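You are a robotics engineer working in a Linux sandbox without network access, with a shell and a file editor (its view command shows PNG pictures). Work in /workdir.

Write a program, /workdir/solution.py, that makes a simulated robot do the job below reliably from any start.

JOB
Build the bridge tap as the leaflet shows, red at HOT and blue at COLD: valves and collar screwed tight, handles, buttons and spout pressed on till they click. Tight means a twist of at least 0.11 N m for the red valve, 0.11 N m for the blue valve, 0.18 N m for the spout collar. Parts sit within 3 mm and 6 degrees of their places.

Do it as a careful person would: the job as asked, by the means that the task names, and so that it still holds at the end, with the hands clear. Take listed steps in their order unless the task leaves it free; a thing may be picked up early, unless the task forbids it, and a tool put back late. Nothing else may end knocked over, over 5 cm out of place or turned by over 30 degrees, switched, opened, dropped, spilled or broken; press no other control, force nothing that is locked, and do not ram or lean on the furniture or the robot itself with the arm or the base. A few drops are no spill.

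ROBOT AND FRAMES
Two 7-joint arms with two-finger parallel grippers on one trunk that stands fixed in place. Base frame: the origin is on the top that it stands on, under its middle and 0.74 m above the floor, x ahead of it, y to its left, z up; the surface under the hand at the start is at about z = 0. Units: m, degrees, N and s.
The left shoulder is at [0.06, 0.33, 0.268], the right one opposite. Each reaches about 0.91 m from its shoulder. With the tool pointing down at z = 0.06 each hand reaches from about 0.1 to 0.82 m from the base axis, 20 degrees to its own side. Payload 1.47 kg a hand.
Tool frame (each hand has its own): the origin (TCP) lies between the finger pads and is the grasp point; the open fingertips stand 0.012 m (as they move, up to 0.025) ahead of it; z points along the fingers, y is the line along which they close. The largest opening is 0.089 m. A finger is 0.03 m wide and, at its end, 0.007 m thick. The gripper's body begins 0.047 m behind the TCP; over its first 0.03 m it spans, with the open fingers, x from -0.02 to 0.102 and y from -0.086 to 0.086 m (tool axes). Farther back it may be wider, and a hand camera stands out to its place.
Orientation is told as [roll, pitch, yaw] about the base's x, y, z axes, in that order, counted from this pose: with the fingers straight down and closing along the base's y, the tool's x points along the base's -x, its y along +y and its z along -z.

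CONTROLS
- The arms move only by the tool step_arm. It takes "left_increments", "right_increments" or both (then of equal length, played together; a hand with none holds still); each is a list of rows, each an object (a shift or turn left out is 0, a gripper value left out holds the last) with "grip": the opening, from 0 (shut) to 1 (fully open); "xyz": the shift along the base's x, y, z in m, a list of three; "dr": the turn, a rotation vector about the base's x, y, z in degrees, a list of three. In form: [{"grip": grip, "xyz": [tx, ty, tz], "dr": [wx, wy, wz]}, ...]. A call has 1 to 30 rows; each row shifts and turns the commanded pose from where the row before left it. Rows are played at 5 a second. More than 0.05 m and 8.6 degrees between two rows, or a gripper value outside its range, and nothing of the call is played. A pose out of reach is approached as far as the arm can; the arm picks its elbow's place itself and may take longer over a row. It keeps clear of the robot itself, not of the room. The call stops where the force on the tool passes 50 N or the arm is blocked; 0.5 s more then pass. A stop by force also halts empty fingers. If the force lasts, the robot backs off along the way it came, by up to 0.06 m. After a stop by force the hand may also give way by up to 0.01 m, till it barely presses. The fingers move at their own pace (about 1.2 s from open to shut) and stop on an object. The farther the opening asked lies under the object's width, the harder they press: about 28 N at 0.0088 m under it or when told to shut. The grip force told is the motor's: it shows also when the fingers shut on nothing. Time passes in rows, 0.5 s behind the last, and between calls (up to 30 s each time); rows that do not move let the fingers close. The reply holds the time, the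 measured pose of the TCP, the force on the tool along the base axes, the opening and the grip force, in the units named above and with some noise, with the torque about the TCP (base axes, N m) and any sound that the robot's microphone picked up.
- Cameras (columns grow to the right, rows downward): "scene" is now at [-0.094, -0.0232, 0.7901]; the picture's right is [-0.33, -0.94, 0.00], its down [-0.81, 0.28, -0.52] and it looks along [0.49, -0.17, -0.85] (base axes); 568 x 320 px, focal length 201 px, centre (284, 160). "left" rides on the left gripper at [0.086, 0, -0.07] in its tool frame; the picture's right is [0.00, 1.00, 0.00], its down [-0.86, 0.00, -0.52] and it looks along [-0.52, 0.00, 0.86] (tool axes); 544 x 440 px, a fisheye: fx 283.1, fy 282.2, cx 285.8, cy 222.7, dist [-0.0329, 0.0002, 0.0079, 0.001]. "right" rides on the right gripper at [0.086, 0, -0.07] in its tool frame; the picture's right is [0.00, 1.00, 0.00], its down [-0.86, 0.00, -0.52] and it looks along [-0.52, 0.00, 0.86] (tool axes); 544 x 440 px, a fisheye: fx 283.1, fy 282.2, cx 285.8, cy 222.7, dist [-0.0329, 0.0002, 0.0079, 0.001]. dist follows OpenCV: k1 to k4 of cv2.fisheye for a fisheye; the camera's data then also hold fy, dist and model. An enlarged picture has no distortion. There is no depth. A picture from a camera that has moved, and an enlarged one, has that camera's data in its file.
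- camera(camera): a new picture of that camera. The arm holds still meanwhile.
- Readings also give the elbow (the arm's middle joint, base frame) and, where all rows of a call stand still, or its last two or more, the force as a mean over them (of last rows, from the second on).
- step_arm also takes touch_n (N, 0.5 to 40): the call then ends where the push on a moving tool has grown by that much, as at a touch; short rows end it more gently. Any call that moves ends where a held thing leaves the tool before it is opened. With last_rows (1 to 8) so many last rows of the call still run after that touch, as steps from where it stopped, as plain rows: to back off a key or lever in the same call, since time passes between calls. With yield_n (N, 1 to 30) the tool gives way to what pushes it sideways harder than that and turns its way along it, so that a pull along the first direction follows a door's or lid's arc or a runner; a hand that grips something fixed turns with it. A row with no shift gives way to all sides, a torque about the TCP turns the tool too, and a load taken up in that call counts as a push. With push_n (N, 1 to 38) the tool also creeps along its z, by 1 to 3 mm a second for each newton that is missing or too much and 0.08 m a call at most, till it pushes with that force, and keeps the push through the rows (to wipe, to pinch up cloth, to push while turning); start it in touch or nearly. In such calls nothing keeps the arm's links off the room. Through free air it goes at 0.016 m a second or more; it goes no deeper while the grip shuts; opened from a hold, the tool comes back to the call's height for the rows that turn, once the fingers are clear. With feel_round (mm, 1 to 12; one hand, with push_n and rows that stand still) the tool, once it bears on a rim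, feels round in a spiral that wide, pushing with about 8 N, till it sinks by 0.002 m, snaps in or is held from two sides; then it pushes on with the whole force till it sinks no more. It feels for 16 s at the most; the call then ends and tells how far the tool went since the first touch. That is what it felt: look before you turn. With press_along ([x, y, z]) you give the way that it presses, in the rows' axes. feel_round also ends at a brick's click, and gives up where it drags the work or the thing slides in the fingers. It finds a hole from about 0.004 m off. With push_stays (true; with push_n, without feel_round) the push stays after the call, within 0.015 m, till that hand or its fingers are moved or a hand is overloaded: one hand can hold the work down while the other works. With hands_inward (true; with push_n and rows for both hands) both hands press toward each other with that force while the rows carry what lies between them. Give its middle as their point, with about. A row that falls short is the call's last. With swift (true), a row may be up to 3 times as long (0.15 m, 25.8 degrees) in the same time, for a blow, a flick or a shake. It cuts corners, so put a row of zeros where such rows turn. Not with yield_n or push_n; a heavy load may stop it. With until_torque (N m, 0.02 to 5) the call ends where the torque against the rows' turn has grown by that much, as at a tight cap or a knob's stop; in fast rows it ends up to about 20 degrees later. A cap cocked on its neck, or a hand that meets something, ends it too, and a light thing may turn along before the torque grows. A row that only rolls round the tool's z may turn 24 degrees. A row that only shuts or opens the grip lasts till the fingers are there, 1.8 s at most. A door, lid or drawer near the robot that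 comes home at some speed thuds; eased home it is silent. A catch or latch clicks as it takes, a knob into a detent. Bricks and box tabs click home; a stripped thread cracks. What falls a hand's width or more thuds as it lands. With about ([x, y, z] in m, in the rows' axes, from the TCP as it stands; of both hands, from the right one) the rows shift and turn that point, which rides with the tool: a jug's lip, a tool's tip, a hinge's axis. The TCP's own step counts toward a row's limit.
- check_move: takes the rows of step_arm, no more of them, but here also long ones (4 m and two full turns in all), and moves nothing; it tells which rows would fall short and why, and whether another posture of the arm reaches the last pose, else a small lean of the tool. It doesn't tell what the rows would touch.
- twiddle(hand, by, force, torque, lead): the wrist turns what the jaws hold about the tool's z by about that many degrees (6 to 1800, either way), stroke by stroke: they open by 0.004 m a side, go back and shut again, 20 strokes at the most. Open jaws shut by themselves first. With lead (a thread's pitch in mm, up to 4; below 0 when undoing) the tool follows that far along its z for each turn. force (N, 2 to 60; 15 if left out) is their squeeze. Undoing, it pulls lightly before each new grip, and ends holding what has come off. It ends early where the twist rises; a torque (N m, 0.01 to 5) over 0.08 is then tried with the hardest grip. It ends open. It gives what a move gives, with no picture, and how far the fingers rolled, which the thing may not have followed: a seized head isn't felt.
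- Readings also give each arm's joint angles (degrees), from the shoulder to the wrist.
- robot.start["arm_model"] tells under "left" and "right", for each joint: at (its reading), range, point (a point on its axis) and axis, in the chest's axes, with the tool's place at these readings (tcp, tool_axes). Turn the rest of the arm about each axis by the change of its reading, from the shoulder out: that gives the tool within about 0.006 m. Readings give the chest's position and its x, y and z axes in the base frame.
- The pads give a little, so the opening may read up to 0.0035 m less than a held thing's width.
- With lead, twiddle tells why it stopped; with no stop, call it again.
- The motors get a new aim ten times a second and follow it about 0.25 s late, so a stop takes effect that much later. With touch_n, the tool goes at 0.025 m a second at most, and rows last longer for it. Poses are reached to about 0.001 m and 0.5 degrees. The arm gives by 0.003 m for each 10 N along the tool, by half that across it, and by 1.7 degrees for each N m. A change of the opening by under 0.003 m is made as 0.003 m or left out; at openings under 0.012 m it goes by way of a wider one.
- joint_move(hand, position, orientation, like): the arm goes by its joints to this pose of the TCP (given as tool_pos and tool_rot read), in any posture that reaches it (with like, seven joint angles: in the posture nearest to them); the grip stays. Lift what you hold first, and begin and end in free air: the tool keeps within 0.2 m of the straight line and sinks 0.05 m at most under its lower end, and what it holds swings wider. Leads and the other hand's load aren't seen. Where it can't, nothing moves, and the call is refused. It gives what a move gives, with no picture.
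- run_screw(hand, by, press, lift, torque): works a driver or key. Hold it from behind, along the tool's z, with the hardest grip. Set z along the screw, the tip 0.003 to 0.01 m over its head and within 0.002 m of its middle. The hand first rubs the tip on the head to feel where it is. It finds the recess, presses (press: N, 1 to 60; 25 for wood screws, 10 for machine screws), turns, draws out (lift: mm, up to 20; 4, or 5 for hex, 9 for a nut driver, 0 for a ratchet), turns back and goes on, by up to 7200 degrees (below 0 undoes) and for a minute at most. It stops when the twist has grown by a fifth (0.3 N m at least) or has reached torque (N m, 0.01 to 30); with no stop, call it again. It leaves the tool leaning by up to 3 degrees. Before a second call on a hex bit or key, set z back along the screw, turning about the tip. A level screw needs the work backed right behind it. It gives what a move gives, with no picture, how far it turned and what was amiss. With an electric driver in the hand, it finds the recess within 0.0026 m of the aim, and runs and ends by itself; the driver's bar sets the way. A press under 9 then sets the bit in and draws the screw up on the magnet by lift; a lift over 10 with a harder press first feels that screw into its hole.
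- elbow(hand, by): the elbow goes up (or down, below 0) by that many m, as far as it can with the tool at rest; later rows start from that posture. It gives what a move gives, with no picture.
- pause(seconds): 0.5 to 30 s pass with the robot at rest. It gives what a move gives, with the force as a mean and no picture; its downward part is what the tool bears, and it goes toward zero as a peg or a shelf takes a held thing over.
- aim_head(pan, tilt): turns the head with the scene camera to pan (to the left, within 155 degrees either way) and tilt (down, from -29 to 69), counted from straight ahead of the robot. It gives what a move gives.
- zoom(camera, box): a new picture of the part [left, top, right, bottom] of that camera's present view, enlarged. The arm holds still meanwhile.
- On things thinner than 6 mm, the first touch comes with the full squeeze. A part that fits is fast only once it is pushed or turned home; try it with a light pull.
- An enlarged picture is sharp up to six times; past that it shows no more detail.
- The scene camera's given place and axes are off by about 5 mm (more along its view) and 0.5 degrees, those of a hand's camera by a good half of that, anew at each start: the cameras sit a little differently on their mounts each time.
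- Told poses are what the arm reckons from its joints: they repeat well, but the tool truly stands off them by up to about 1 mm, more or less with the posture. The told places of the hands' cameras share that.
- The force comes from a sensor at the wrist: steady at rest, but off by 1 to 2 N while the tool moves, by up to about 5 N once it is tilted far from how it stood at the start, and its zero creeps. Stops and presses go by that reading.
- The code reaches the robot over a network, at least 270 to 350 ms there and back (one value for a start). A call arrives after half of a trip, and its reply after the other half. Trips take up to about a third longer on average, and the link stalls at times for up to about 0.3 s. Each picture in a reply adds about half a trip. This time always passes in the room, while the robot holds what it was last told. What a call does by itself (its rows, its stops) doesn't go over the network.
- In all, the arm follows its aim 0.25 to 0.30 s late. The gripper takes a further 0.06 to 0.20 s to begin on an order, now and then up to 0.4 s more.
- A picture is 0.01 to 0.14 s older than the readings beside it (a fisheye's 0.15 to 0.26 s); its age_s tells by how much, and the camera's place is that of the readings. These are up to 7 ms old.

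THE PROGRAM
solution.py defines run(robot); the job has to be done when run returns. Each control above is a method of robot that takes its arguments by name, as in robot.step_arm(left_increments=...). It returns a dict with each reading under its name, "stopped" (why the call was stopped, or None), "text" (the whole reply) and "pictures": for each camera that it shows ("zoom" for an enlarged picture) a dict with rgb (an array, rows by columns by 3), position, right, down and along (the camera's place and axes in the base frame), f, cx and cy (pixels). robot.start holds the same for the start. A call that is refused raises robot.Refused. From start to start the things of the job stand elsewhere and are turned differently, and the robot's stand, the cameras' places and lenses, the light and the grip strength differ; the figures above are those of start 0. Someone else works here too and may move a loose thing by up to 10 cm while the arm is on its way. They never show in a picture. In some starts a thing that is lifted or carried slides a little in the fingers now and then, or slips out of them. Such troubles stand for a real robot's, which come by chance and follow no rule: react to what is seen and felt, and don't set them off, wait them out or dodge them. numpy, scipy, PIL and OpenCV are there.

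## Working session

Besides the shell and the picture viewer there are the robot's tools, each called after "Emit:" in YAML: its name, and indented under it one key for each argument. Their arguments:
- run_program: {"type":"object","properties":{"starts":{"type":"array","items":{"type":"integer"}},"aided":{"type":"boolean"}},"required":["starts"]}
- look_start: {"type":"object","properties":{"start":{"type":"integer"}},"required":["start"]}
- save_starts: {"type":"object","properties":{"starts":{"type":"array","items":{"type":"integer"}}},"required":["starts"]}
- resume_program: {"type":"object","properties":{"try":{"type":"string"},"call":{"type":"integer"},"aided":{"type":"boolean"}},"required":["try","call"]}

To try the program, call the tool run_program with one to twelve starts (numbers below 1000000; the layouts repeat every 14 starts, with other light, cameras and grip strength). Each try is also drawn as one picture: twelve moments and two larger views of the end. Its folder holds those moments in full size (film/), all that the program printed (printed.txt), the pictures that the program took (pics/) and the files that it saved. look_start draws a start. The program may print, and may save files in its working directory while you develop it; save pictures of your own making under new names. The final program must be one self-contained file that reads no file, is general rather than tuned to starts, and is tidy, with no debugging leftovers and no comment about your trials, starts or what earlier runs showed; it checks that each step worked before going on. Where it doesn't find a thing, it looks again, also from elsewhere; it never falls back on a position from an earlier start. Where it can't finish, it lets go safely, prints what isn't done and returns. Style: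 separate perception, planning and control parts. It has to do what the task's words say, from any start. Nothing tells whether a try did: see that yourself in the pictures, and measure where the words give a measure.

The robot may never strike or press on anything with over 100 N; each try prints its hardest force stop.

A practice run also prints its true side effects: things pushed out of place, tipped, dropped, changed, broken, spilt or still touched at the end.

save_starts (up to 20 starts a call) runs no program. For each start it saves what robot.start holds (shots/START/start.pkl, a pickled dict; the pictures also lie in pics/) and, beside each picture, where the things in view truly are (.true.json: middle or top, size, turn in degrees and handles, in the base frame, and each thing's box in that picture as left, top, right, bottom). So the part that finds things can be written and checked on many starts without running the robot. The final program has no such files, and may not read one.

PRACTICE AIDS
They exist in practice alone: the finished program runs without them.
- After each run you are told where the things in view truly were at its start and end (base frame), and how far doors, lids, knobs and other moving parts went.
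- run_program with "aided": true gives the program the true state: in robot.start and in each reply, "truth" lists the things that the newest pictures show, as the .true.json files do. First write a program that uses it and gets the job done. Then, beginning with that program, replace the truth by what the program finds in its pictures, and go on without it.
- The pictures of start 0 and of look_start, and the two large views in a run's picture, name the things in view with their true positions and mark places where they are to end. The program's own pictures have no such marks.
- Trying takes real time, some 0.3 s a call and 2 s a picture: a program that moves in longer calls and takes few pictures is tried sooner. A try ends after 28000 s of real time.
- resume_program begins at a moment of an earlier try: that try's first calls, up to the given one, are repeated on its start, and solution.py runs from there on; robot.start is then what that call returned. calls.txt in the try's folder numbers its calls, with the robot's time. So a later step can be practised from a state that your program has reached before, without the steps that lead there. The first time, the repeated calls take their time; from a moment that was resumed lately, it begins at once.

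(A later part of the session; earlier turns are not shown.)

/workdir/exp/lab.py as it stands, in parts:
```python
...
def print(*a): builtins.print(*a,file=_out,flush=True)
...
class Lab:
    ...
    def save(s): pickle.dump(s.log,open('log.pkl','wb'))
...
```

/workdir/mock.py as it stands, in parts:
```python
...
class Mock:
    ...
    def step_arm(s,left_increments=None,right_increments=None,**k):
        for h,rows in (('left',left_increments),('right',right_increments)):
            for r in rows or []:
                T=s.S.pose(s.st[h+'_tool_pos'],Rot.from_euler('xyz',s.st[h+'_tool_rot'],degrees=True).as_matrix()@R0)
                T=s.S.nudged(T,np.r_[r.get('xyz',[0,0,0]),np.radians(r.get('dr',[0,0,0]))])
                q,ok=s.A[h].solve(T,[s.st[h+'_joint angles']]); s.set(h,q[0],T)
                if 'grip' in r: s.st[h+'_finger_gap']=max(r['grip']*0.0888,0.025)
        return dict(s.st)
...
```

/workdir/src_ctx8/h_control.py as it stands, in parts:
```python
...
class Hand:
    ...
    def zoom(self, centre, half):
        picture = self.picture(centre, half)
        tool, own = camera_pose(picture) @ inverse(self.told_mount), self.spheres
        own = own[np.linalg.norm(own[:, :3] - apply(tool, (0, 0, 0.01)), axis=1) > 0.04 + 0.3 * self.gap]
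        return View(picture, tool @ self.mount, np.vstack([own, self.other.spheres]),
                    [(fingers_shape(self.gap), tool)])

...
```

```bash
cd /workdir && cat exp/rel.py; cat exp/debug.py; ls; ls runs 2>/dev/null | tail -30; cat mv.sh lg.sh
```

```text
def run(robot):
    def shot(tag):
        r = robot.zoom(camera='right', box=[130, 60, 440, 370])
    r = robot.start; print(r['right_tool_pos'], r['right_contact_force'], r['right_finger_gap'])
    r = robot.step_arm(right_increments=[{'grip': 0.4482}]); print(r['text'][:100], r.get('heard'))
    shot(1); robot.zoom(camera='scene', box=[184, 60, 384, 260])


# ---- development logging (not part of the final program) ----
import pickle, time, builtins, traceback
np.set_printoptions(precision=4, suppress=True, linewidth=220)
_out = open('out.txt', 'w'); _D = dict(views=[], events=[], link=None, zooms=0)
def _log(*a): builtins.print('%6.1f' % (_D['link'].readings['t'] if _D['link'] else 0), *a, file=_out, flush=True)
def _mm(v): return '[' + ' '.join('%.1f' % (1000 * x) for x in np.ravel(v)) + ']'
def _step(a, b): d = difference(a, b); return _mm(d[:3]) + '[' + ' '.join('%.1f' % x for x in np.degrees(d[3:])) + ']'
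def _pack(t): return (t.kind.name, t.place.copy(), t.trust)
def _state(w): return dict(table=(w.table.place, w.table.half), tap=w.tap and _pack(w.tap), leaflet=w.leaflet and _pack(w.leaflet), hot=w.hot, loose=[_pack(t) for t in w.loose], mounted={SEATS.index(s): _pack(t) for s, t in w.mounted.items()}, fallen=[k.name for k in w.fallen])
def _event(kind, **k): _D['events'].append(dict(kind=kind, t=_D['link'].readings['t'], **k))
def _wrap(owner, name):
    def deco(f):
        old = getattr(owner, name) if owner else globals()[name]
        new = lambda *a, **k: f(old, *a, **k)
        setattr(owner, name, new) if owner else globals().__setitem__(name, new)
    return deco
_calls = open('moves.txt', 'w')
@_wrap(Link, 'call')
def _(old, s, name, **k):
    _D['link'] = s; _D['n'] = _D.get('n', 0) + 1
    try: r = old(s, name, **k)
    except Refusal as e: _log('REFUSED', str(e)[:200]); raise
    if name == 'zoom': _D['zooms'] += 1
    else:
        h = k.get('hand') or ('left' if 'left_increments' in k else 'right'); rows = k.get(h + '_increments')
        builtins.print(_D['n'], r['t'], name[:4], h[0], (len(rows), {a: np.round(b, 4).tolist() for a, b in rows[0].items()}) if rows else np.round(k.get('like', [])), {a: b for a, b in k.items() if a in ('touch_n', 'until_torque', 'feel_round', 'push_n')} or '', '|', r[h + '_tool_pos'], r[h + '_tool_rot'], 'lag', _step(next(x for x in s.hands if x.side == h).tool, next(x for x in s.hands if x.side == h).target), 'F', r[h + '_contact_force'], 'M', r[h + '_moment'], r[h + '_finger_gap'], r[h + '_grasp_force'], np.round(r[h + '_joint angles']), r.get('heard') or '', (r['stopped'] or '')[:150], file=_calls, flush=True)
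        if r.get('heard'): _log('   heard', r['heard'], 'F', r[h + '_contact_force'])
        if r['stopped'] and not any(w in r['stopped'] for w in ('as was asked', 'push on')): _log('   stopped', _D['n'], r['stopped'][:170])
    return r
@_wrap(Hand, 'zoom')
def _(old, s, *a):
    v = old(s, *a); v.id = _D['zooms']
    _D['views'].append(dict(id=v.id, f=v.f, cx=v.centre[0] + .5, cy=v.centre[1] + .5, camera=v.camera, body=v.body, tool=v.screens[0][1], gap=s.gap, hand=s.side, t=s.link.readings['t'])); return v
@_wrap(None, 'stitched')
def _(old, views): v = old(views); v.id = tuple(x.id for x in views); return v
@_wrap(None, 'true_mount')
def _(old, mount, shots): m, share = old(mount, shots); _log('mount', _step(m, mount), '%.2f' % share); return m, share
@_wrap(World, 'find_fixtures')
def _(old, w, views): old(w, views); _log('fixtures', w.tap and (_mm(w.tap.place[:2, 3]), round(heading(w.tap.place[:3, 0]), 1), w.hot), w.leaflet and _mm(w.leaflet.place[:2, 3]))
@_wrap(World, 'update')
def _(old, w, view):
    _event('update', view=view.id, world=_state(w)); t = time.process_time(); won = old(w, view)
    _log(' view', view.id, '%.1fs' % (time.process_time() - t), ', '.join('%s%s %.2f' % (t.kind.name.replace('index ', '').replace('swan neck ', ''), '' if usual(t) else '(fallen)', t.trust) for t in won), '| missing', [k.name for k in w.missing()] or ''); return won
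@_wrap(None, 'in_fingers')
def _(old, view, thing, tool):
    _event('held', view=view.id, thing=_pack(thing)); new, share = old(view, thing, tool)
    _log('  held', view.id, _step(inverse(tool) @ new.place, inverse(tool) @ thing.place), '%.2f' % share); return new, share
@_wrap(World, 'align')
def _(old, w, view, seat, screens=()):
    _event('align', view=view.id, world=_state(w), seat=SEATS.index(seat), screens=[p for _, p in screens]); a = w.seat_pose(seat, 0); rise, share = old(w, view, seat, screens)
    _log('  align', view.id, _mm((w.seat_pose(seat, 0) - a)[:2, 3]), '->', _mm(w.seat_pose(seat, 0)[:2, 3]), 'yaw %.2f rise %.1f share %.2f' % (heading(w.tap.place[:3, 0]), rise * 1000, share)); return rise, share
@_wrap(World, 'on_seat')
def _(old, w, view, seat, rise):
    _event('on_seat', view=view.id, world=_state(w), seat=SEATS.index(seat), rise=rise); _D['sup'] = []; t = old(w, view, seat, rise)
    _log('  on_seat', view.id, _step(t.place, w.seat_pose(seat, seat.home)) if t else None, ' '.join('%.2f' % s for s in _D['sup'])); return t
@_wrap(World, 'best_on_seat')
def _(old, *a): t, s = old(*a); _D['sup'].append(s); return t, s
@_wrap(World, 'bareness')
def _(old, *a): s = old(*a); _D['sup'].append(s); return s
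@_wrap(Fitter, 'install')
def _(old, f, seat): _D['world'] = f.world; _D['seat'] = seat; _log('=====', seat.name, 'call', _D['n']); return old(f, seat)
@_wrap(Fitter, 'choose')
def _(old, f, thing, seat):
    t = time.process_time(); h, tr, d = old(f, thing, seat)
    _log(' plan', _mm(thing.middle), h.side, 'direct' if d else 'RELAY', 'cost %.1f gap %.1f lean %.0f/%.0f' % (tr.cost, tr.gap * 1000, angle((thing.place @ tr.grasp)[:3, 2], -UP), angle(tr.grasp[:3, 2], -UP)), '%.1fs' % (time.process_time() - t)); return h, tr, d
@_wrap(Fitter, 'found_again')
def _(old, f, h, thing):
    seen = old(f, h, thing); seen or _log(' NOT THERE'); return seen
@_wrap(Fitter, 'as_planned')
def _(old, f, h, seen, thing, tr):
    ok = old(f, h, seen, thing, tr); _log(' again' if ok else ' NOT AS PLANNED', _step(seen.place, thing.place)); return ok
@_wrap(Fitter, 'pick')
def _(old, f, h, thing, tr): old(f, h, thing, tr); _log(' picked gap', h.gap, h.reading('grasp_force'))
@_wrap(Hand, 'lower')
def _(old, h, depth):
    z, a, n = h.force, h.held.place[:3, 3], _D['n']; ok = old(h, depth); b = h.held.place[:3, 3]; c = (h.tool @ h.mount)[:3, 3]
    _log(' lower' if ok else ' STUCK', h.side[0], 'steps', _D['n'] - n - 1, 'foot', _mm(b), 'off', _mm((b - _D['world'].seat_pose(_D['seat'], _D['seat'].carried)[:3, 3]) @ spin(UP, heading(b - c))), 'F', np.round((h.force - z) @ spin(UP, heading(b - c)), 1)); return ok
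@_wrap(Hand, 'press')
def _(old, h, zero): ok = old(h, zero); _log(' pressed' if ok else ' NO CLICK', _mm(h.tool[:3, 3]), h.force); return ok
@_wrap(Hand, 'swing')
def _(old, h, q):
    ok = old(h, q)
    if not ok: _log('STRAYED', h.side, np.round(q), np.round(h.joints))
    return ok
@_wrap(Space, 'route')
def _(old, s, a, b, rng):
    t = time.process_time(); way = old(s, a, b, rng); t = time.process_time() - t
    if way is None or t > 3: _log('NOWAY' if way is None else ' slow route', np.round(a), np.round(b), '%.1fs' % t, s.clearance(np.array([a, b])))
    return way
@_wrap(Fitter, 'stroke')
def _(old, f, h, seat, stroke):
    went = old(f, h, seat, stroke)
    if seat in f.fast: _log(' tight after %.0f' % f.screwed[seat], 'M', h.reading('moment'), 'F', h.force, h.gap, h.side)
    return went
@_wrap(Fitter, 'recover')
def _(old, f):
    import sys; e = sys.exc_info(); _log('TROUBLE', e[1], [x.name for x in traceback.extract_tb(e[2]) if x.name not in ('_', '<lambda>')], 'call', _D['n']); _D['troubles'] = _D.get('troubles', 0) + 1
    if _D['troubles'] > 8: raise SystemError('too many troubles')
    return old(f)
_run = run
def run(robot):
    try: _run(robot)
    except Exception: _log(traceback.format_exc()); builtins.print('CRASH', traceback.format_exc()[-300:])
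    finally:
        _log('END troubles', _D.get('troubles', 0)); pickle.dump(dict(views=_D['views'], events=_D['events']), open('log.pkl', 'wb'))
P_cam.pkl
P_tool.pkl
c1.py
c2.py
c3.py
c4.py
c5.py
calib.py
carve.py
carve2.py
dev.py
ds.py
e1.py
e2.py
e3.py
e4.py
ed.py
exp
fix.pkl
held.py
jm.pkl
jm.py
lay.py
lg.sh
m.png
m1.png
m2.png
mk.sh
mock.py
mont.py
mounts.pkl
mv.sh
o1.txt
o2.txt
ov.py
p.out
p.prof
pics
r1.pkl
r2.pkl
rp.py
runs
shots
solution.py
src
src_ctx3
src_ctx5
src_ctx6
src_ctx7
src_ctx8
start0
t1.py
t10.py
t11.py
t12.py
t13.py
t14.py
t2.py
t20.py
t21.py
t22.py
t23.py
t24.py
t25.py
t26.py
t27.py
t28.py
t29.py
t3.py
t4.py
t5.py
t6.py
t7.py
t8.py
t9.py
021_start17
021_start18
021_start19
021_start20
021_start21
021_start22
021_start23
021_start24
021_start25
021_start29
023_start1
023_start4
024_start1
024_start2
024_start4
024_start5
025_start14
026_start0
026_start1
026_start10
026_start11
026_start2
026_start3
026_start4
026_start5
026_start6
026_start7
026_start8
026_start9
027_start3
#!/bin/bash
# mv.sh run_start from to : compact moves
awk -v a=$2 -v b=$3 '$1>=a && $1<=b' /workdir/runs/$1/moves.txt | sed -E "s/'//g; s/, dr: \[-?0.0, -?0.0, -?0.0\]//; s/\[ *-?[0-9]+\. +-?[0-9]+\..*\] +(stopped|$|snap|thud)/\1/; s/, /,/g; s/\b0\.([0-9])/.\1/g; s/  */ /g; s/stopped in row/ROW/; s/ hand\)//; s/the force on the tool//" | cut -c1-${W:-230}
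#!/bin/bash
# lg.sh run_start [pattern to keep] : compact log
grep -E "${2:-=====|TROUBLE|STUCK|lower|plan|NOT |NO CLICK|tight|STRAYED|NOWAY|REFUSED|stopped|END|Error}" /workdir/runs/$1/out.txt | sed "s/  */ /g;s/'//g;s/, /,/g" | cut -c1-${W:-170}
```

```bash
cd /workdir && cat src/c_vision.py src/f_plan.py
```

```text
# ======================================================================
# PERCEPTION
# ======================================================================

# Each colour as a stretch between two pairs of colour ratios, counted from the table's, and its width.
HUES = {"table": ((0, 0), (0.1, 0.07), 0.08), "copper": ((0.12, -0.015), (0.72, 0.215), 0.09),
        "wood": ((0.22, 0.11), (0.42, 0.2), 0.065), "brass": ((0.15, 0.13), (0.4, 0.36), 0.12),
        "red": ((0.75, 0), (1.7, 0.13), 0.17), "blue": ((-0.15, -0.24), (-0.8, -0.52), 0.17),
        "white": ((0.02, -0.08), (0.16, 0), 0.08), "paper": ((0.1, -0.04), (0.24, 0.06), 0.075)}


class View:
    """A picture without distortion, with its camera's pose (x right, y down, z along).

    body holds spheres that covered the robot when it was taken, screens the shapes and poses
    of the fingers in front of the camera, and ground the tone that the table has for this camera.
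    """

    def __init__(self, picture, camera, body=np.zeros((0, 4)), screens=(), ground=None):
        self.rgb, self.camera, self.body, self.screens = picture["rgb"], camera, body, tuple(screens)
        self.f, self.centre = picture["f"], np.array([picture["cx"], picture["cy"]]) - 0.5
        self.size, self.ground, self.slopes = np.array(self.rgb.shape[1::-1]), ground, {}
        self.mast = [(MAST, np.eye(4))] if len(body) else []

    @property
    def eye(self):
        return self.camera[:3, 3]

    def tones(self):
        """Brightness and two colour ratios, on a log scale so that shade matters little."""
        log = cv2.GaussianBlur(np.log(self.rgb.astype(np.float32) + 24), (0, 0), 0.8)
        r, g, b = np.moveaxis(log, 2, 0)
        return np.dstack([(r + g + b) / 3 * 0.6, (r - g) * 1.3, (g - b) * 0.7]).astype(np.float32)

    def likeness(self):
        """For each pixel and each of the colours, how much it looks like it: 0 to 1."""
        light, ratios = self.tones[..., 0] - self.ground[0], self.tones[..., 1:] - self.ground[1:]
        maps = {"dark": np.clip(-(light + 0.45) / 0.15, 0, 1)}
        for colour, (start, end, width) in HUES.items():
            off, run = ratios - np.float32(start), np.float32(end) - np.float32(start)
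            off -= np.clip(off @ run / (run @ run), 0, 1)[..., None] * run
            maps[colour] = 1 / (1 + ((off[..., 0] ** 2 + off[..., 1] ** 2) / width ** 2) ** 2)
        around = cv2.medianBlur(np.uint8(np.clip(light * 100 + 128, 0, 255)), 2 * min(int(0.035 * self.f / self.eye[2]), 120) + 1)
        bright = np.clip((light - (around.astype(np.float32) - 128) / 100 - 0.03) / 0.07, 0, 1)
        maps["table"] = np.maximum(maps["table"] * (1 - 0.8 * bright), 0.5 * maps["dark"])
        for metal in ("copper", "brass"):
            maps[metal] = np.maximum(maps[metal], 0.9 * bright * maps["white"])
        maps["paper"] = np.maximum(maps["paper"], 0.6 * (1 - maps["table"]))
        maps["white"] = np.maximum(maps["white"] * (0.6 + 0.4 * bright) * (1 - maps["dark"]), 0.9 * maps["table"])
        return np.dstack([maps[colour] for colour in COLOURS]).astype(np.float32)

    def slope(self, blur):
        """The change of the tones along columns and rows over a distance of so many pixels."""
        blur = float(max(1, round(blur)))
        if blur not in self.slopes:
            soft = cv2.GaussianBlur(self.tones, (0, 0), blur)
            self.slopes[blur] = np.stack(np.gradient(soft, axis=(1, 0)), 2) * 2.5 * blur
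        return self.slopes[blur]

    def blind(self):
        """Where the robot's arms and its mast are in the picture."""
        pixels = np.stack(np.meshgrid(*(np.arange(1.5, n, 4) for n in self.size)), -1)
        mask = blocked(self.eye, self.eye + 3 * self.rays(pixels), self.body + (0, 0, 0, 0.003)).astype(np.uint8)
        mask = cv2.resize(mask, tuple(self.size), interpolation=cv2.INTER_NEAREST)
        return silhouette(self, MAST, np.eye(4), mask) > 0

    def sees(self, pixels):
        """Which pixels are in the picture and not on the robot."""
        return self.shows(pixels) & ~self.read(self.blind, pixels)

    def commonest_tone(self, pixels):
        tones = self.read(self.tones, pixels[::1 + len(pixels) // 1000])
        alike = cdist(tones * (0.1, 1, 1), tones * (0.1, 1, 1)) < 0.05
        return np.median(tones[alike[alike.sum(1).argmax()]], axis=0)

    def project(self, points):
        p = (np.asarray(points) - self.eye) @ self.camera[:3, :3]
        return self.centre + self.f * p[..., :2] / np.maximum(p[..., 2:], 0.005)

    def rays(self, pixels):
        xy = (np.asarray(pixels, float) - self.centre) / self.f
        return unit(np.concatenate([xy, np.ones_like(xy[..., :1])], -1) @ self.camera[:3, :3].T)

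    def on_level(self, pixels, z):
        """Where these pixels lie if they are at this height."""
        rays = self.rays(pixels)
        return self.eye + rays * (z - self.eye[2]) / np.minimum(rays[..., 2:], -1e-3)

    def shows(self, pixels):
        column, row = pixels[..., 0], pixels[..., 1]
        return (column > 2) & (row > 2) & (column < self.size[0] - 3) & (row < self.size[1] - 3)

    def scale(self, point):
        """Pixels for each metre at this point."""
        return self.f / max((point - self.eye) @ self.camera[:3, 2], 0.02)

    def read(self, image, pixels):
        """The values of an image at the nearest pixels."""
        whole = np.clip(pixels + 0.5, 0, self.size - 1).astype(int)
        return image[whole[..., 1], whole[..., 0]]

    def sample(self, image, pixels):
        """The values of an image between pixels."""
        pixels = pixels.astype(np.float32)
        return cv2.remap(image, pixels[..., 0], pixels[..., 1], cv2.INTER_LINEAR,
                         borderMode=cv2.BORDER_REPLICATE)


def blocked(eye, points, spheres):
    """Which points one of the spheres hides from an eye."""
    spheres = spheres[np.linalg.norm(spheres[:, :3] - eye, axis=1) > spheres[:, 3] + 0.012]
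    towards, radii, sight = np.float32(spheres[:, :3] - eye), np.float32(spheres[:, 3]), np.float32(points - eye)
    along = np.float32(unit(sight)) @ towards.T
    nearest = np.clip(along, 0, np.linalg.norm(sight, axis=-1, keepdims=True))
    return ((towards ** 2).sum(1) + nearest * (nearest - 2 * along) < radii ** 2).any(-1)


def stitched(views):
    """One view made of several that were taken from one place, with their exposures evened out."""
    first = views[0]
    corners = np.vstack([first.project(view.eye + view.rays([(3, 3), view.size - 4])) for view in views])
    low = np.sort(corners, 0)[len(corners) // 4 - 1]
    size = tuple((np.sort(corners, 0)[-len(corners) // 4] - low).astype(int))
    whole, filled = np.zeros(size[::-1] + (3,), np.float32), np.zeros(size[::-1], bool)
    for view in views:
        ratio = first.f / view.f
        warp = np.c_[np.eye(2) * ratio, first.centre - low - ratio * view.centre]
        part = cv2.warpAffine(view.rgb.astype(np.float32) + 1, warp, size, borderValue=(np.nan,) * 3)
        here = np.isfinite(part).all(2)
        if (here & filled).any():
            part *= np.median(whole[here & filled] / part[here & filled], axis=0)
        whole[here & ~filled] = part[here & ~filled]
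        filled |= here
    cx, cy = first.centre - low + 0.5
    return View({"rgb": whole, "f": first.f, "cx": cx, "cy": cy}, first.camera, first.body, first.screens, first.ground)


def silhouette(view, shape, T, canvas=None, colour=None):
    """Marks the pixels that a shape covers, or its pieces of one colour."""
    canvas = np.zeros(view.rgb.shape[:2], np.uint8) if canvas is None else canvas
    for lump in (apply(T, lump) for lump, its in shape.lumps if colour in (None, its)):
        depth = (lump - view.eye) @ view.camera[:3, 2] - 0.01
        ahead = depth > 0
        if not ahead.any() or np.linalg.norm(lump.mean(0) - view.eye) < np.ptp(lump, axis=0).min() / 2:
            continue
        share = (depth[ahead, None] / (depth[ahead, None] - depth[~ahead]))[..., None]
        cuts = lump[ahead, None] * (1 - share) + lump[~ahead] * share
        corners = view.project(np.vstack([lump[ahead], cuts.reshape(-1, 3)]))
        cv2.fillConvexPoly(canvas, cv2.convexHull((corners * 8).astype(np.int32)), 1, shift=3)
    return canvas


def unhidden(view, points, screens):
    """Which points the view shows, with neither the robot nor one of these shapes before them."""
    index = np.flatnonzero(view.shows(view.project(points)))
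    index = index[~blocked(view.eye, points[index], view.body)]
    for shape, place in (*screens, *view.screens, *view.mast):
        into = inverse(place)
        index = index[~shape.hides(apply(into, points[index]), apply(into, view.eye))]
    return index


class Trace:
    """The edges that a shape at a pose makes in a view, kept in a frame that can then be moved."""

    def __init__(self, view, shape, T, screens=(), frame=None, most=300):
        sight = apply(inverse(T), view.eye) - shape.points
        left, right = (shape.left * sight).sum(1) > 0, (shape.right * sight).sum(1) > 0
        index = np.flatnonzero((left != right) | (shape.sharp & left))
        index = index[view.shows(view.project(apply(T, shape.points[index])))]
        index = index[::1 + len(index) // (2 * most)]
        index = index[unhidden(view, apply(T, shape.points[index]), ((shape, T), *screens))]
        local = np.eye(4) if frame is None else inverse(frame) @ T
        self.view, self.scale = view, view.scale(apply(T, shape.middle))
        self.points, self.tangents = apply(local, shape.points[index]), shape.tangents[index] @ local[:3, :3].T

    def __len__(self):
        return len(self.points)

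    def keep(self, chosen):
        self.points, self.tangents = self.points[chosen], self.tangents[chosen]
        return self

    def pixels(self, T):
        return self.view.project(apply(T, self.points))

    def drawn(self, T):
        """The pixels of the edges and their normals there, for one pose of the frame or for many."""
        pixels = self.pixels(T)
        along = unit(self.view.project(apply(T, self.points + self.tangents * 1e-4)) - pixels)
        return pixels, along[..., ::-1] * (-1, 1)

    def support(self, T, blur):
        """How well the picture's edges, blurred by a length, bear out each point: 0 to 1."""
        pixels, normals = self.drawn(T)
        slope = self.view.read(self.view.slope(blur * self.scale), pixels)
        across = (slope[..., 0, :] * normals[..., :1] + slope[..., 1, :] * normals[..., 1:]) ** 2
        along = (slope[..., 0, :] * normals[..., 1:] - slope[..., 1, :] * normals[..., :1]) ** 2
        return across.sum(-1) / (across.sum(-1) + 4 * along.sum(-1) + 0.01)

    def nearest_edges(self, T, reach):
        """For each point the offset (pixels) of the likeliest edge within reach, and its weight."""
        pixels, normals = self.drawn(T)
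        offsets = np.arange(-np.ceil(reach) - 2, np.ceil(reach) + 3)
        line, along = pixels[:, None] + normals[:, None] * offsets[:, None], normals[:, None, ::-1] * (1, -1)
        tones = sum(self.view.sample(self.view.tones, line + along * s) for s in (-1.2, 0, 1.2)) / 3
        strength = np.linalg.norm(tones[:, 2:] - tones[:, :-2], axis=2)
        before, middle, after = strength[:, :-2], strength[:, 1:-1], strength[:, 2:]
        merit = np.where((middle >= before) & (middle > after), middle / (middle + 0.06), 0)
        best = (merit * np.exp(-0.7 * (offsets[2:-2] / reach) ** 2)).argmax(1)
        a, b, c, merit = (values[np.arange(len(best)), best] for values in (before, middle, after, merit))
        fraction = np.clip(0.5 * (a - c) / np.minimum(a - 2 * b + c, -1e-9), -0.5, 0.5)
        return offsets[2:-2][best] + fraction, np.where(b > 0.018, merit, 0)


def best_supported(traces, poses, blur, penalties=0.0):
    """The one of many poses at which the traces lie best on edges."""
    batches = np.array_split(np.asarray(poses), 1 + len(poses) // 500)
    sums = [sum(trace.support(batch, blur).sum(1) for trace in traces) for batch in batches]
    return poses[(np.concatenate(sums) - penalties).argmax()]


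def fit(traces, place, count, reaches):
    """Moves the traces' frame till they lie on edges; gives its pose and the share of points that do.

    place turns count numbers into a pose; each number is expected to stay within about 1.
    """
    traces, numbers, share = [trace for trace in traces if len(trace)], np.zeros(count), 0.0
    for reach in reaches if traces else ():
        T, rows = place(numbers), []
        moved = [place(numbers + step) for step in np.eye(count) * 0.01]
        for trace in traces:
            span = max(2.0, reach * trace.scale)
            pixels, normals = trace.drawn(T)
            slopes = ((trace.pixels(np.array(moved)) - pixels) * normals).sum(2).T / 0.01
            rows.append((*trace.nearest_edges(T, span), slopes, np.full(len(trace), span / 3)))
        offsets, merits, J, spread = (np.concatenate(column) for column in zip(*rows))
        step = np.zeros(count)
        for _ in range(6):
            weights = merits / (1 + ((offsets - J @ step) / spread) ** 2) ** 2 / (4 * spread) ** 2
            step = np.linalg.solve(J.T * weights @ J + np.eye(count), J.T * weights @ offsets - numbers)
        numbers = numbers + step
        share = float(np.mean((np.abs(offsets - J @ step) < 1.5 * spread) & (merits > 0.3)))
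    return place(numbers), share


def freed(T, shifts=(), turns=(), about=(0, 0, 0)):
    """A place function for fit: T may shift along vectors and turn by rotation vectors (degrees) about a point."""
    steps = np.array([np.r_[v, 0, 0, 0] for v in shifts] + [np.r_[0, 0, 0, np.radians(v)] for v in turns])
    pivot = pose(about)
    return (lambda numbers: nudged(T @ pivot, numbers @ steps) @ inverse(pivot)), len(steps)


def finger_trace(picture, mount, gap):
    """The outline of the fingertips against what is behind them, in the tool frame."""
    view, shape = View(picture, mount), fingers_shape(gap)
    trace = Trace(view, shape, np.eye(4), most=600)
    pixels, normals = trace.drawn(np.eye(4))
    covered = view.read(silhouette(view, shape, np.eye(4)), pixels[:, None] + normals[:, None] * [[-2.5], [2.5]])
    return trace.keep((covered[:, 0] != covered[:, 1]) & (trace.points[:, 2] > fingertip(gap) - 0.024))


def true_mount(mount, shots):
    """Where a camera truly sits on its hand, from pictures of the fingers and their openings."""
    traces, axes = [finger_trace(picture, mount, gap) for picture, gap in shots], mount[:3, :3].T
    shifts = np.array(list(itertools.product(range(-8, 9), range(-8, 9), range(-18, 19, 2)))) * MM @ axes
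    T = best_supported(traces, np.array([pose(shift) for shift in shifts]), 0.0006)
    T, share = fit(traces, *freed(T, axes * 0.004, axes * 0.25, mount[:3, 3]), (0.003, 0.002, 0.001, 0.0006, 0.0004))
    return inverse(T) @ mount, share
class Space:
    """The free space of one arm while the other stands still. Clearances are net of safety margins.

    Elbow and hand stay above floor, for as long as it is not known what stands on the table.
    """

    def __init__(self, arm, other, blocks, gap, load=None, floor=-1.0):
        self.arm, self.obstacles, self.other, self.floor = arm, Obstacles(blocks + MAST.blocks), other, floor
        self.gap, self.hand = gap, hand_cover(gap) if load is None else np.vstack([hand_cover(gap), load])
        self.hand_margin = np.where(self.hand[:, 2] > -0.035, 0.001, 0.004)
        self.link = np.r_[arm.link, np.full(len(self.hand), 7)]
        self.cover = np.vstack([arm.cover, np.c_[apply(arm.home, self.hand[:, :3]), self.hand[:, 3]]])
        self.margin = np.r_[np.full(len(arm.link), 0.01), self.hand_margin]
        self.bulky = (self.cover[:, 3] > 0.009) | (np.arange(len(self.link)) % 4 == 0)

    def hand_clearance(self, tools):
        """The clearance of the gripper alone at these tool poses."""
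        fixed, rooms = np.vstack([self.other, self.arm.cover[self.arm.link == 0]]), []
        for batch in np.array_split(tools, 1 + len(tools) // 200):
            spheres = carried(self.hand, batch)
            rooms.append(np.minimum((self.obstacles.clearance(spheres) - self.hand_margin).min(1),
                                    between(spheres[:, self.bulky[len(self.arm.link):]], fixed) - OWN_MARGIN))
        return np.concatenate(rooms)

    def within_reach(self, tools):
        return np.linalg.norm(tools[..., :3, 3] - 0.25 * tools[..., :3, 2] - self.arm.shoulder, axis=-1) < 0.76

    def clearance(self, Q):
        spheres = place_cover(self.arm.frames(Q), self.cover, self.link)
        moving = self.link >= 2
        least = (self.obstacles.clearance(spheres[:, moving]) - self.margin[moving]).min(1)
        least = np.minimum(least, between(spheres[:, moving & self.bulky], self.other) - OWN_MARGIN)
        least = np.minimum(least, (spheres[..., 2] - spheres[..., 3])[:, self.link >= 3].min(1) - self.floor)
        for outer, inner in ((7, (0, 1, 2, 3, 4)), (6, (0, 1, 2)), (5, (0, 1)), (4, (0,))):
            a, b = spheres[:, (self.link == outer) & self.bulky], spheres[:, np.isin(self.link, inner)]
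            least = np.minimum(least, between(a, b) - (OWN_MARGIN if outer >= 6 else 0.005))
        return least

    def passable(self, a, b):
        """Whether the joints can go straight from one posture to another, and keep as clear as they are there."""
        way = np.linspace(a, b, 2 + int(np.abs(b - a) @ JOINT_SWEEP / 0.02))
        need = min(0.015, self.clearance(way[[0, -1]]).min() - 0.002)
        return all((self.clearance(way[k::3]) >= need).all() for k in range(min(3, len(way))))

    def stepping_stones(self, start, goal):
        """Postures that are likely to help on a way: both ends lifted, and poised ones between them."""
        ends, stones = np.array([start, goal]), []
        for height in (0.15, 0.25, 0.35, 0.45):
            lifted = np.array([raised(T, max(0.0, height - T[2, 3])) for T in self.arm.tool(ends)])
            postures, reached = self.arm.solve(lifted, ends)
            stones += list(postures[reached])
        hubs = self.arm.poised(np.linspace(self.arm.bearing(start), self.arm.bearing(goal), 5))
        hubs[..., 6] = np.linspace(start[6], goal[6], 5)
        return np.vstack([*stones, *hubs, np.linspace(start, goal, 5)[1:-1]])

    def route(self, start, goal, rng):
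        """Postures from start to goal between which the joints can go straight, or None.

        The way is the shortest through a net of postures, which is widened at random till it holds one.
        """
        nodes, new, tested = np.array([start, goal]), self.stepping_stones(start, goal), {}
        need = np.clip(self.clearance(nodes).min(), 0, 0.015)
        for spread in (0.05, 0.08, 0.12, 0.05, 0.12, 0.2, 0.2):
            nodes = np.vstack([nodes, new[(self.arm.slack(new) > 3) & (self.clearance(new) >= need)]])
            way = self.shortest(nodes, tested)
            if way is not None:
                return way
            parents = np.r_[(0, 1) * 8, rng.integers(len(nodes), size=20)]
            new = nodes[parents] + rng.normal(0, spread, (len(parents), 7)) / JOINT_SWEEP
        return None

    def shortest(self, nodes, tested):
        """The shortest way from the first node to the second, low links counting for more.

        tested keeps, for pairs of nodes, whether the link between them is passable.
        """
        low = 30 * np.maximum(0.16 - self.arm.tool(nodes)[:, 2, 3], 0)
        lengths = 0.1 + cdist(nodes * JOINT_SWEEP, nodes * JOINT_SWEEP, "cityblock") * (1 + np.maximum.outer(low, low))
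        for _ in range(150):
            for a, b in (link for link, free in tested.items() if not free):
                lengths[a, b] = lengths[b, a] = np.inf
            onward, way = dijkstra(lengths, indices=1, return_predecessors=True)[1], [0]
            if onward[0] < 0:
                break
            while way[-1] != 1:
                way.append(onward[way[-1]])
            for link in zip(way, way[1:]):
                if link not in tested:
                    tested[link] = self.passable(*nodes[list(link)])
                if not tested[link]:
                    break
            else:
                return nodes[way]
        return None

    def postures(self, chains, now, steady=False):
        """For chains of tool poses (n x m x 4 x 4), the best posture to begin each with, and its cost.

        With steady, the last joint is to be near the middle of its range.
        """
        chains = np.asarray(chains)
        costs, best = np.full(len(chains), np.inf), np.zeros((len(chains), 7))
        live = np.flatnonzero(self.within_reach(chains).all(1)) if len(chains) else []
        if len(live):
            live = live[self.hand_clearance(chains[live].reshape(-1, 4, 4)).reshape(len(live), -1).min(1) > 0]
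        if len(live) == 0:
            return best, costs
        seeds = [np.vstack([now, self.arm.seeds(chains[i, 0])]) for i in live]
        owner = np.repeat(live, len(seeds[0]))
        Q, good = self.arm.solve(chains[owner, 0], np.vstack(seeds), rounds=24, ease=0.3)
        track, owner = Q[good, None], owner[good]
        for k in range(1, chains.shape[1]):
            Q, good = self.arm.solve(chains[owner, k], track[:, -1], rounds=8)
            good &= np.abs(Q - track[:, -1])[:, :6].max(1) < 35
            track, owner = np.concatenate([track, Q[:, None]], 1)[good], owner[good]
        good = self.arm.slack(track).min(1) > 6
        track, owner = track[good], owner[good]
        cost = self.arm.strain(track.reshape(-1, 7)).reshape(track.shape[:2]).mean(1)
        cost += np.abs(track[:, 0] - now) @ JOINT_SWEEP * 0.25 + steady * np.abs(track[:, 0, 6]) / 60
        while (cost < costs[owner] - 0.1).any():
            order = np.argsort(cost)
            order = order[cost[order] < costs[owner[order]] - 0.1]
            next_ = order[np.unique(owner[order], return_index=True)[1]]
            room = self.clearance(track[next_].reshape(-1, 7)).reshape(len(next_), -1)
            total = cost[next_] + np.where(room > 0, 20 * np.maximum(0.015 - room, 0), np.inf).mean(1)
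            better = total < costs[owner[next_]]
            best[owner[next_[better]]], costs[owner[next_[better]]] = track[next_[better], 0], total[better]
            for i in next_:
                cost[(owner == owner[i]) & (np.abs(track[:, 0] - track[i, 0]).max(1) < 8)] = np.inf
        return best, costs
```

```bash
cd /workdir && W=260 ./mv.sh 026_start3 103 116; ls runs/027_start3 runs/027_start3/*/ | head -40; cat runs/027_start3/printed.txt | cut -c1-400; sed -n 105,116p runs/026_start3/calls.txt | cut -c1-200
```

```text
103 183.3 join r 
104 185.4 join r 
105 186.8 join r 
106 188.1 step r (1,{}) | [.2727,-.2136,.1794] [.4,90.0,95.7] lag [.2 .6 .6][.1 .1 -.1] F [.0,-.9,-1.2] M [-.09,-.07,.04] .0275 28.1 
107 189.6 step r (3,{xyz: [.0,.0,-.004]}) {touch_n: 7} | [.2727,-.214,.167] [-1.7,90.0,93.6] lag [.2 .2 .2][.1 .1 -.1] F [.0,-.4,-.9] M [-.05,-.07,.03] .0275 28.0 
109 191.7 step r (1,{xyz: [.0011,-.0012,-.0091],dr: [.5602,.0755,-.0908]}) | [.2735,-.2153,.1581] [-19.1,89.4,76.4] lag [-.1 .1 .4][.1 -.2 .2] F [-.4,-.9,-1.3] M [-.11,-.07,.09] .0275 27.8 
111 193.5 step r (1,{xyz: [-.0001,-.0004,-.0002],dr: [-.1067,-.0117,.1986]}) | [.2736,-.2154,.1583] [-17.5,89.4,78.0] lag [.1 .4 .8][.2 -.1 -.0] F [-.2,-.5,-1.4] M [-.12,-.08,.05] .0275 27.9 
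112 195.8 step r (7,{xyz: [.0,.0,-.0029]}) {touch_n: 3} | [.2738,-.2151,.1375] [-21.3,89.3,74.3] lag [.3 .7 .4][.3 -.2 .1] F [1.0,1.5,-.6] M [-.13,-.11,.12] .0275 28.1 
113 197.3 step r (1,{grip: .4482}) | [.2735,-.2161,.1372] [-22.6,89.9,73.0] lag [-.0 -.3 .1][-.3 -.0 .1] F [-.1,-.5,-.5] M [-.09,-.07,.05] .0403 .0 thud 
114 199.4 step r (6,{xyz: [-.0003,.0029,.003]}) {touch_n: 7} | [.2724,-.1984,.1555] [-18.6,89.8,77.0] lag [.5 -.2 .7][-.2 -.1 .1] F [.0,-.7,-.5] M [-.09,-.08,.03] .0403 .0 
115 200.8 step r (2,{xyz: [-.0008,.0088,.0089]}) | [.2701,-.1807,.1735] [-14.6,89.8,81.0] lag [-.1 -.0 .9][-.2 -.0 .1] F [.0,-.7,-.8] M [-.13,-.08,.02] .0403 .0 
runs/027_start3:
calls.txt
film
film.png
pics
printed.txt
solution.py

runs/027_start3/film/:
00_0s.png
01_19s.png
02_33s.png
03_51s.png
04_66s.png
05_86s.png
06_97s.png
07_116s.png
08_133s.png
09_159s.png
10_178s.png
11_199s.png

runs/027_start3/pics/:
141_zoom.json
141_zoom.png
142_zoom.json
142_zoom.png
[0.2739, -0.2154, 0.1373] [1.0, 1.5, -0.6] 0.0275
t: 197.3
left_tool_pos: [0.3337, 0.2818, 0.3998]
left_tool_rot: [0.0, 1.8, 169.9]
left_contact_force thud
105 186.8 s joint_move
106 188.1 s step_arm
107 189.6 s step_arm
108 190.1 s zoom
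109 191.7 s step_arm
110 192.0 s zoom
111 193.5 s step_arm
112 195.8 s step_arm
113 197.3 s step_arm
114 199.4 s step_arm
115 200.8 s step_arm
116 201.2 s zoom
```

```bash
cd /workdir && cat > exp/rel.py <<'E'


def run(robot):
    def show(r): print(r['right_tool_pos'], r['right_contact_force'], r['right_finger_gap'], r.get('heard'), r['stopped'])
    robot.zoom(camera='right', box=[130, 60, 440, 370])
    r = robot.step_arm(right_increments=[{'grip': 0.31}, {}]); show(r)
    robot.zoom(camera='right', box=[130, 60, 440, 370])
    r = robot.step_arm(right_increments=[{'grip': 0.35}, {}]); show(r)
    robot.zoom(camera='right', box=[130, 60, 440, 370])
    r = robot.step_arm(right_increments=[{'grip': 0.4482}, {}]); show(r)
    robot.zoom(camera='right', box=[130, 60, 440, 370])
E
cp exp/rel.py solution.py
```

```text
(no output)
```

Emit:
resume_program:
  try: "026_start3"
  call: 112

```text
start 3: the program ran to its end; ended at 203 s after 7 calls; force stops 0; side effects: none; picture: runs/028_start3/film.png
truly, at the start (base frame, m): valve shroud middle [0.39, -0.142, 0.016], turned -138.0 degrees; valve shroud middle [0.599, -0.341, 0.016], turned 57.0 degrees; nylon bush middle [0.421, -0.445, 0.013], turned -55.0 degrees; red valve middle [0.223, -0.179, 0.012], turned 111.0 degrees; cross handle middle [0.028, -0.208, 0.011], turned 84.0 degrees; red index button middle [0.314, -0.072, 0.008], turned -61.0 degrees; blue valve middle [0.141, -0.056, 0.012], turned 37.0 degrees; cross handle middle [0.171, 0.032, 0.011], turned 55.0 degrees; blue index button middle [0.213, -0.066, 0.008], turned 149.0 degrees; spout collar middle [0.52, -0.412, 0.013], turned -120.0 degrees; swan neck spout middle [0.618, -0.562, 0.092], turned 23.0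 degrees; leaflet middle [0.575, -0.031, 0.133], turned -28.0 degrees; valve block middle [0.133, -0.108, 0.01], turned -32.0 degrees
truly, at the end (base frame, m): valve shroud middle [0.39, -0.142, 0.016], turned -138.0 degrees; valve shroud middle [0.599, -0.341, 0.016], turned 57.0 degrees; red valve middle [0.276, -0.233, 0.134], turned 3.0 degrees; cross handle middle [0.028, -0.208, 0.011], turned 84.0 degrees; red index button middle [0.314, -0.072, 0.008], turned -61.0 degrees; blue valve middle [0.141, -0.056, 0.012], turned 37.0 degrees; cross handle middle [0.171, 0.032, 0.011], turned 55.0 degrees; spout collar middle [0.52, -0.412, 0.013], turned -120.0 degrees; swan neck spout middle [0.618, -0.562, 0.092], turned 23.0 degrees; valve block middle [0.133, -0.108, 0.01], turned -32.0 degrees; leaflet middle [0.575, -0.031, 0.133], turned -28.0 degrees
[0.2742, -0.2157, 0.1371] [1.9, -0.7, -0.7] 0.0275 None None
[0.2741, -0.2157, 0.137] [0.0, -0.9, -0.5] 0.0307 None None
[0.2741, -0.2157, 0.137] [-0.5, -0.5, -0.6] 0.0397 None None
```

```bash
cd /workdir && python3 -c "
from PIL import Image; import glob
fs=sorted(glob.glob('runs/028_start3/pics/*zoom.png'))+sorted(glob.glob('runs/027_start3/pics/*zoom.png'))
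ims=[Image.open(f).resize((420,420)) for f in fs]
W=Image.new('RGB',(420*3,840))
for i,im in enumerate(ims[:6]): W.paste(im,(420*(i%3),420*(i//3)))
W.save('m.png')"
```

```text
(no output)
```

View /workdir/m.png

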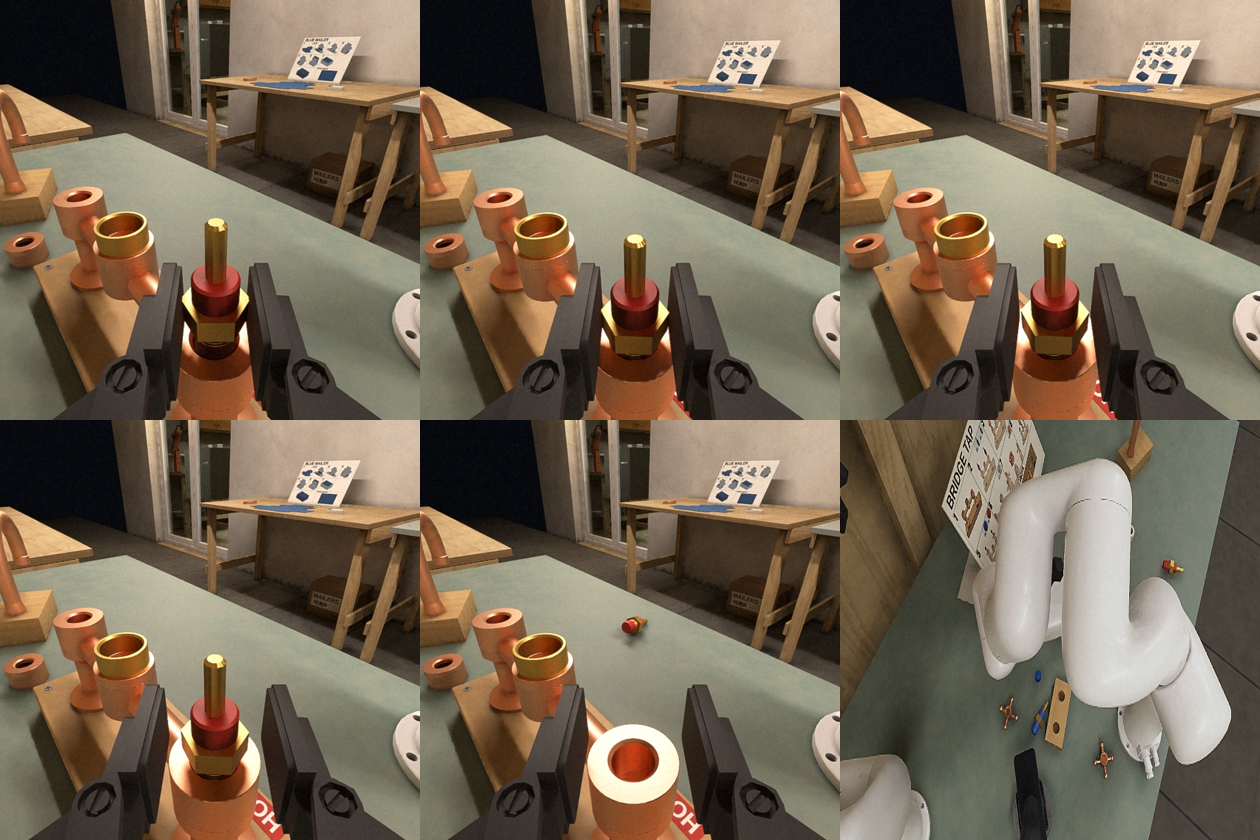

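```bash
cd /workdir && grep -H "slipped out" runs/*/out.txt | sed "s/runs.//; s/.out.txt//; s/'//g" | cut -c1-190; cat held.py; for k in valve shroud handle button bush collar spout; do echo -n "$k: "; python3 - <<E
import glob,re,numpy as np
S=[]
for f in glob.glob('runs/026*/out.txt'):
    cur=''
    for l in open(f):
        if '=====' in l: cur=l
        name=cur.split('=====')[-1]
        ok = ('$k' in name) and not ('$k'=='valve' and 'shroud' in name) and not ('$k'=='spout' and 'collar' in name)
        if ok and ' held ' in l: S.append(float(l.split()[-1]))
print(len(S), np.percentile(S,[0,3,10,25,50,90]).round(2))
E
done
```

```text
024_start1: 893.4 TROUBLE the cross handle slipped out of the fingers [install, bring, insert, carry, send, travel, follow, <genexpr>, swing, checked] call 484
024_start1:1742.0 TROUBLE the cross handle slipped out of the fingers [install, bring, put_down, carry, send, travel, follow, play, checked] call 941
024_start2: 333.2 TROUBLE the red valve slipped out of the fingers [install, bring, pick, glide, move, play, checked] call 171
026_start1:1027.0 TROUBLE the swan neck spout slipped out of the fingers [install, bring, pick, glide, move, play, checked] call 602
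026_start2:1220.4 TROUBLE the blue index button slipped out of the fingers [install, bring, pick, glide, move, play, checked] call 696
import re,sys,glob,collections
rows=collections.defaultdict(list)
for f in sorted(glob.glob('runs/%s_start*/out.txt'%sys.argv[1]),key=lambda f:int(re.search(r'start(\d+)',f)[1])):
    s=re.search(r'start(\d+)',f)[1]; cur=None
    for l in open(f):
        if '=====' in l: name=' '.join(l.split('=====')[1].split(' at ')[0].split(' call')[0].split()[-1:])
        m=re.search(r' plan .* (direct|RELAY) .* lean (\S+)',l)
        if m: cur=[s+m[1][0]+' '+m[2]]; rows[name].append(cur)
        m=re.search(r'held \d+ \[(\S+) (\S+) (\S+)\]\[(\S+) (\S+) (\S+)\] (\S+)',l)
        if m and cur is not None and len(cur)<4: cur.append('%5s %5s %5s %s'%(m[1],m[3],m[5],m[7][1:]))
for k in sys.argv[2:]:
    print('--',k)
    for r in rows[k]:
        if len(r)>1: print('%-10s'%r[0],' | '.join(r[1:]))
valve: 85 [0.51 0.58 0.61 0.7  0.74 0.79]
shroud: 119 [0.62 0.71 0.75 0.81 0.83 0.88]
handle: 60 [0.54 0.6  0.7  0.78 0.82 0.88]
button: bush: 30 [0.72 0.74 0.82 0.84 0.88 0.93]
collar: 24 [0.74 0.77 0.82 0.86 0.9  0.96]
spout: Traceback (most recent call last):
  File "<stdin>", line 9, in <module>
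ValueError: could not convert string to float: 'one'
Traceback (most recent call last):
  File "<stdin>", line 9, in <module>
ValueError: could not convert string to float: 'one'
```

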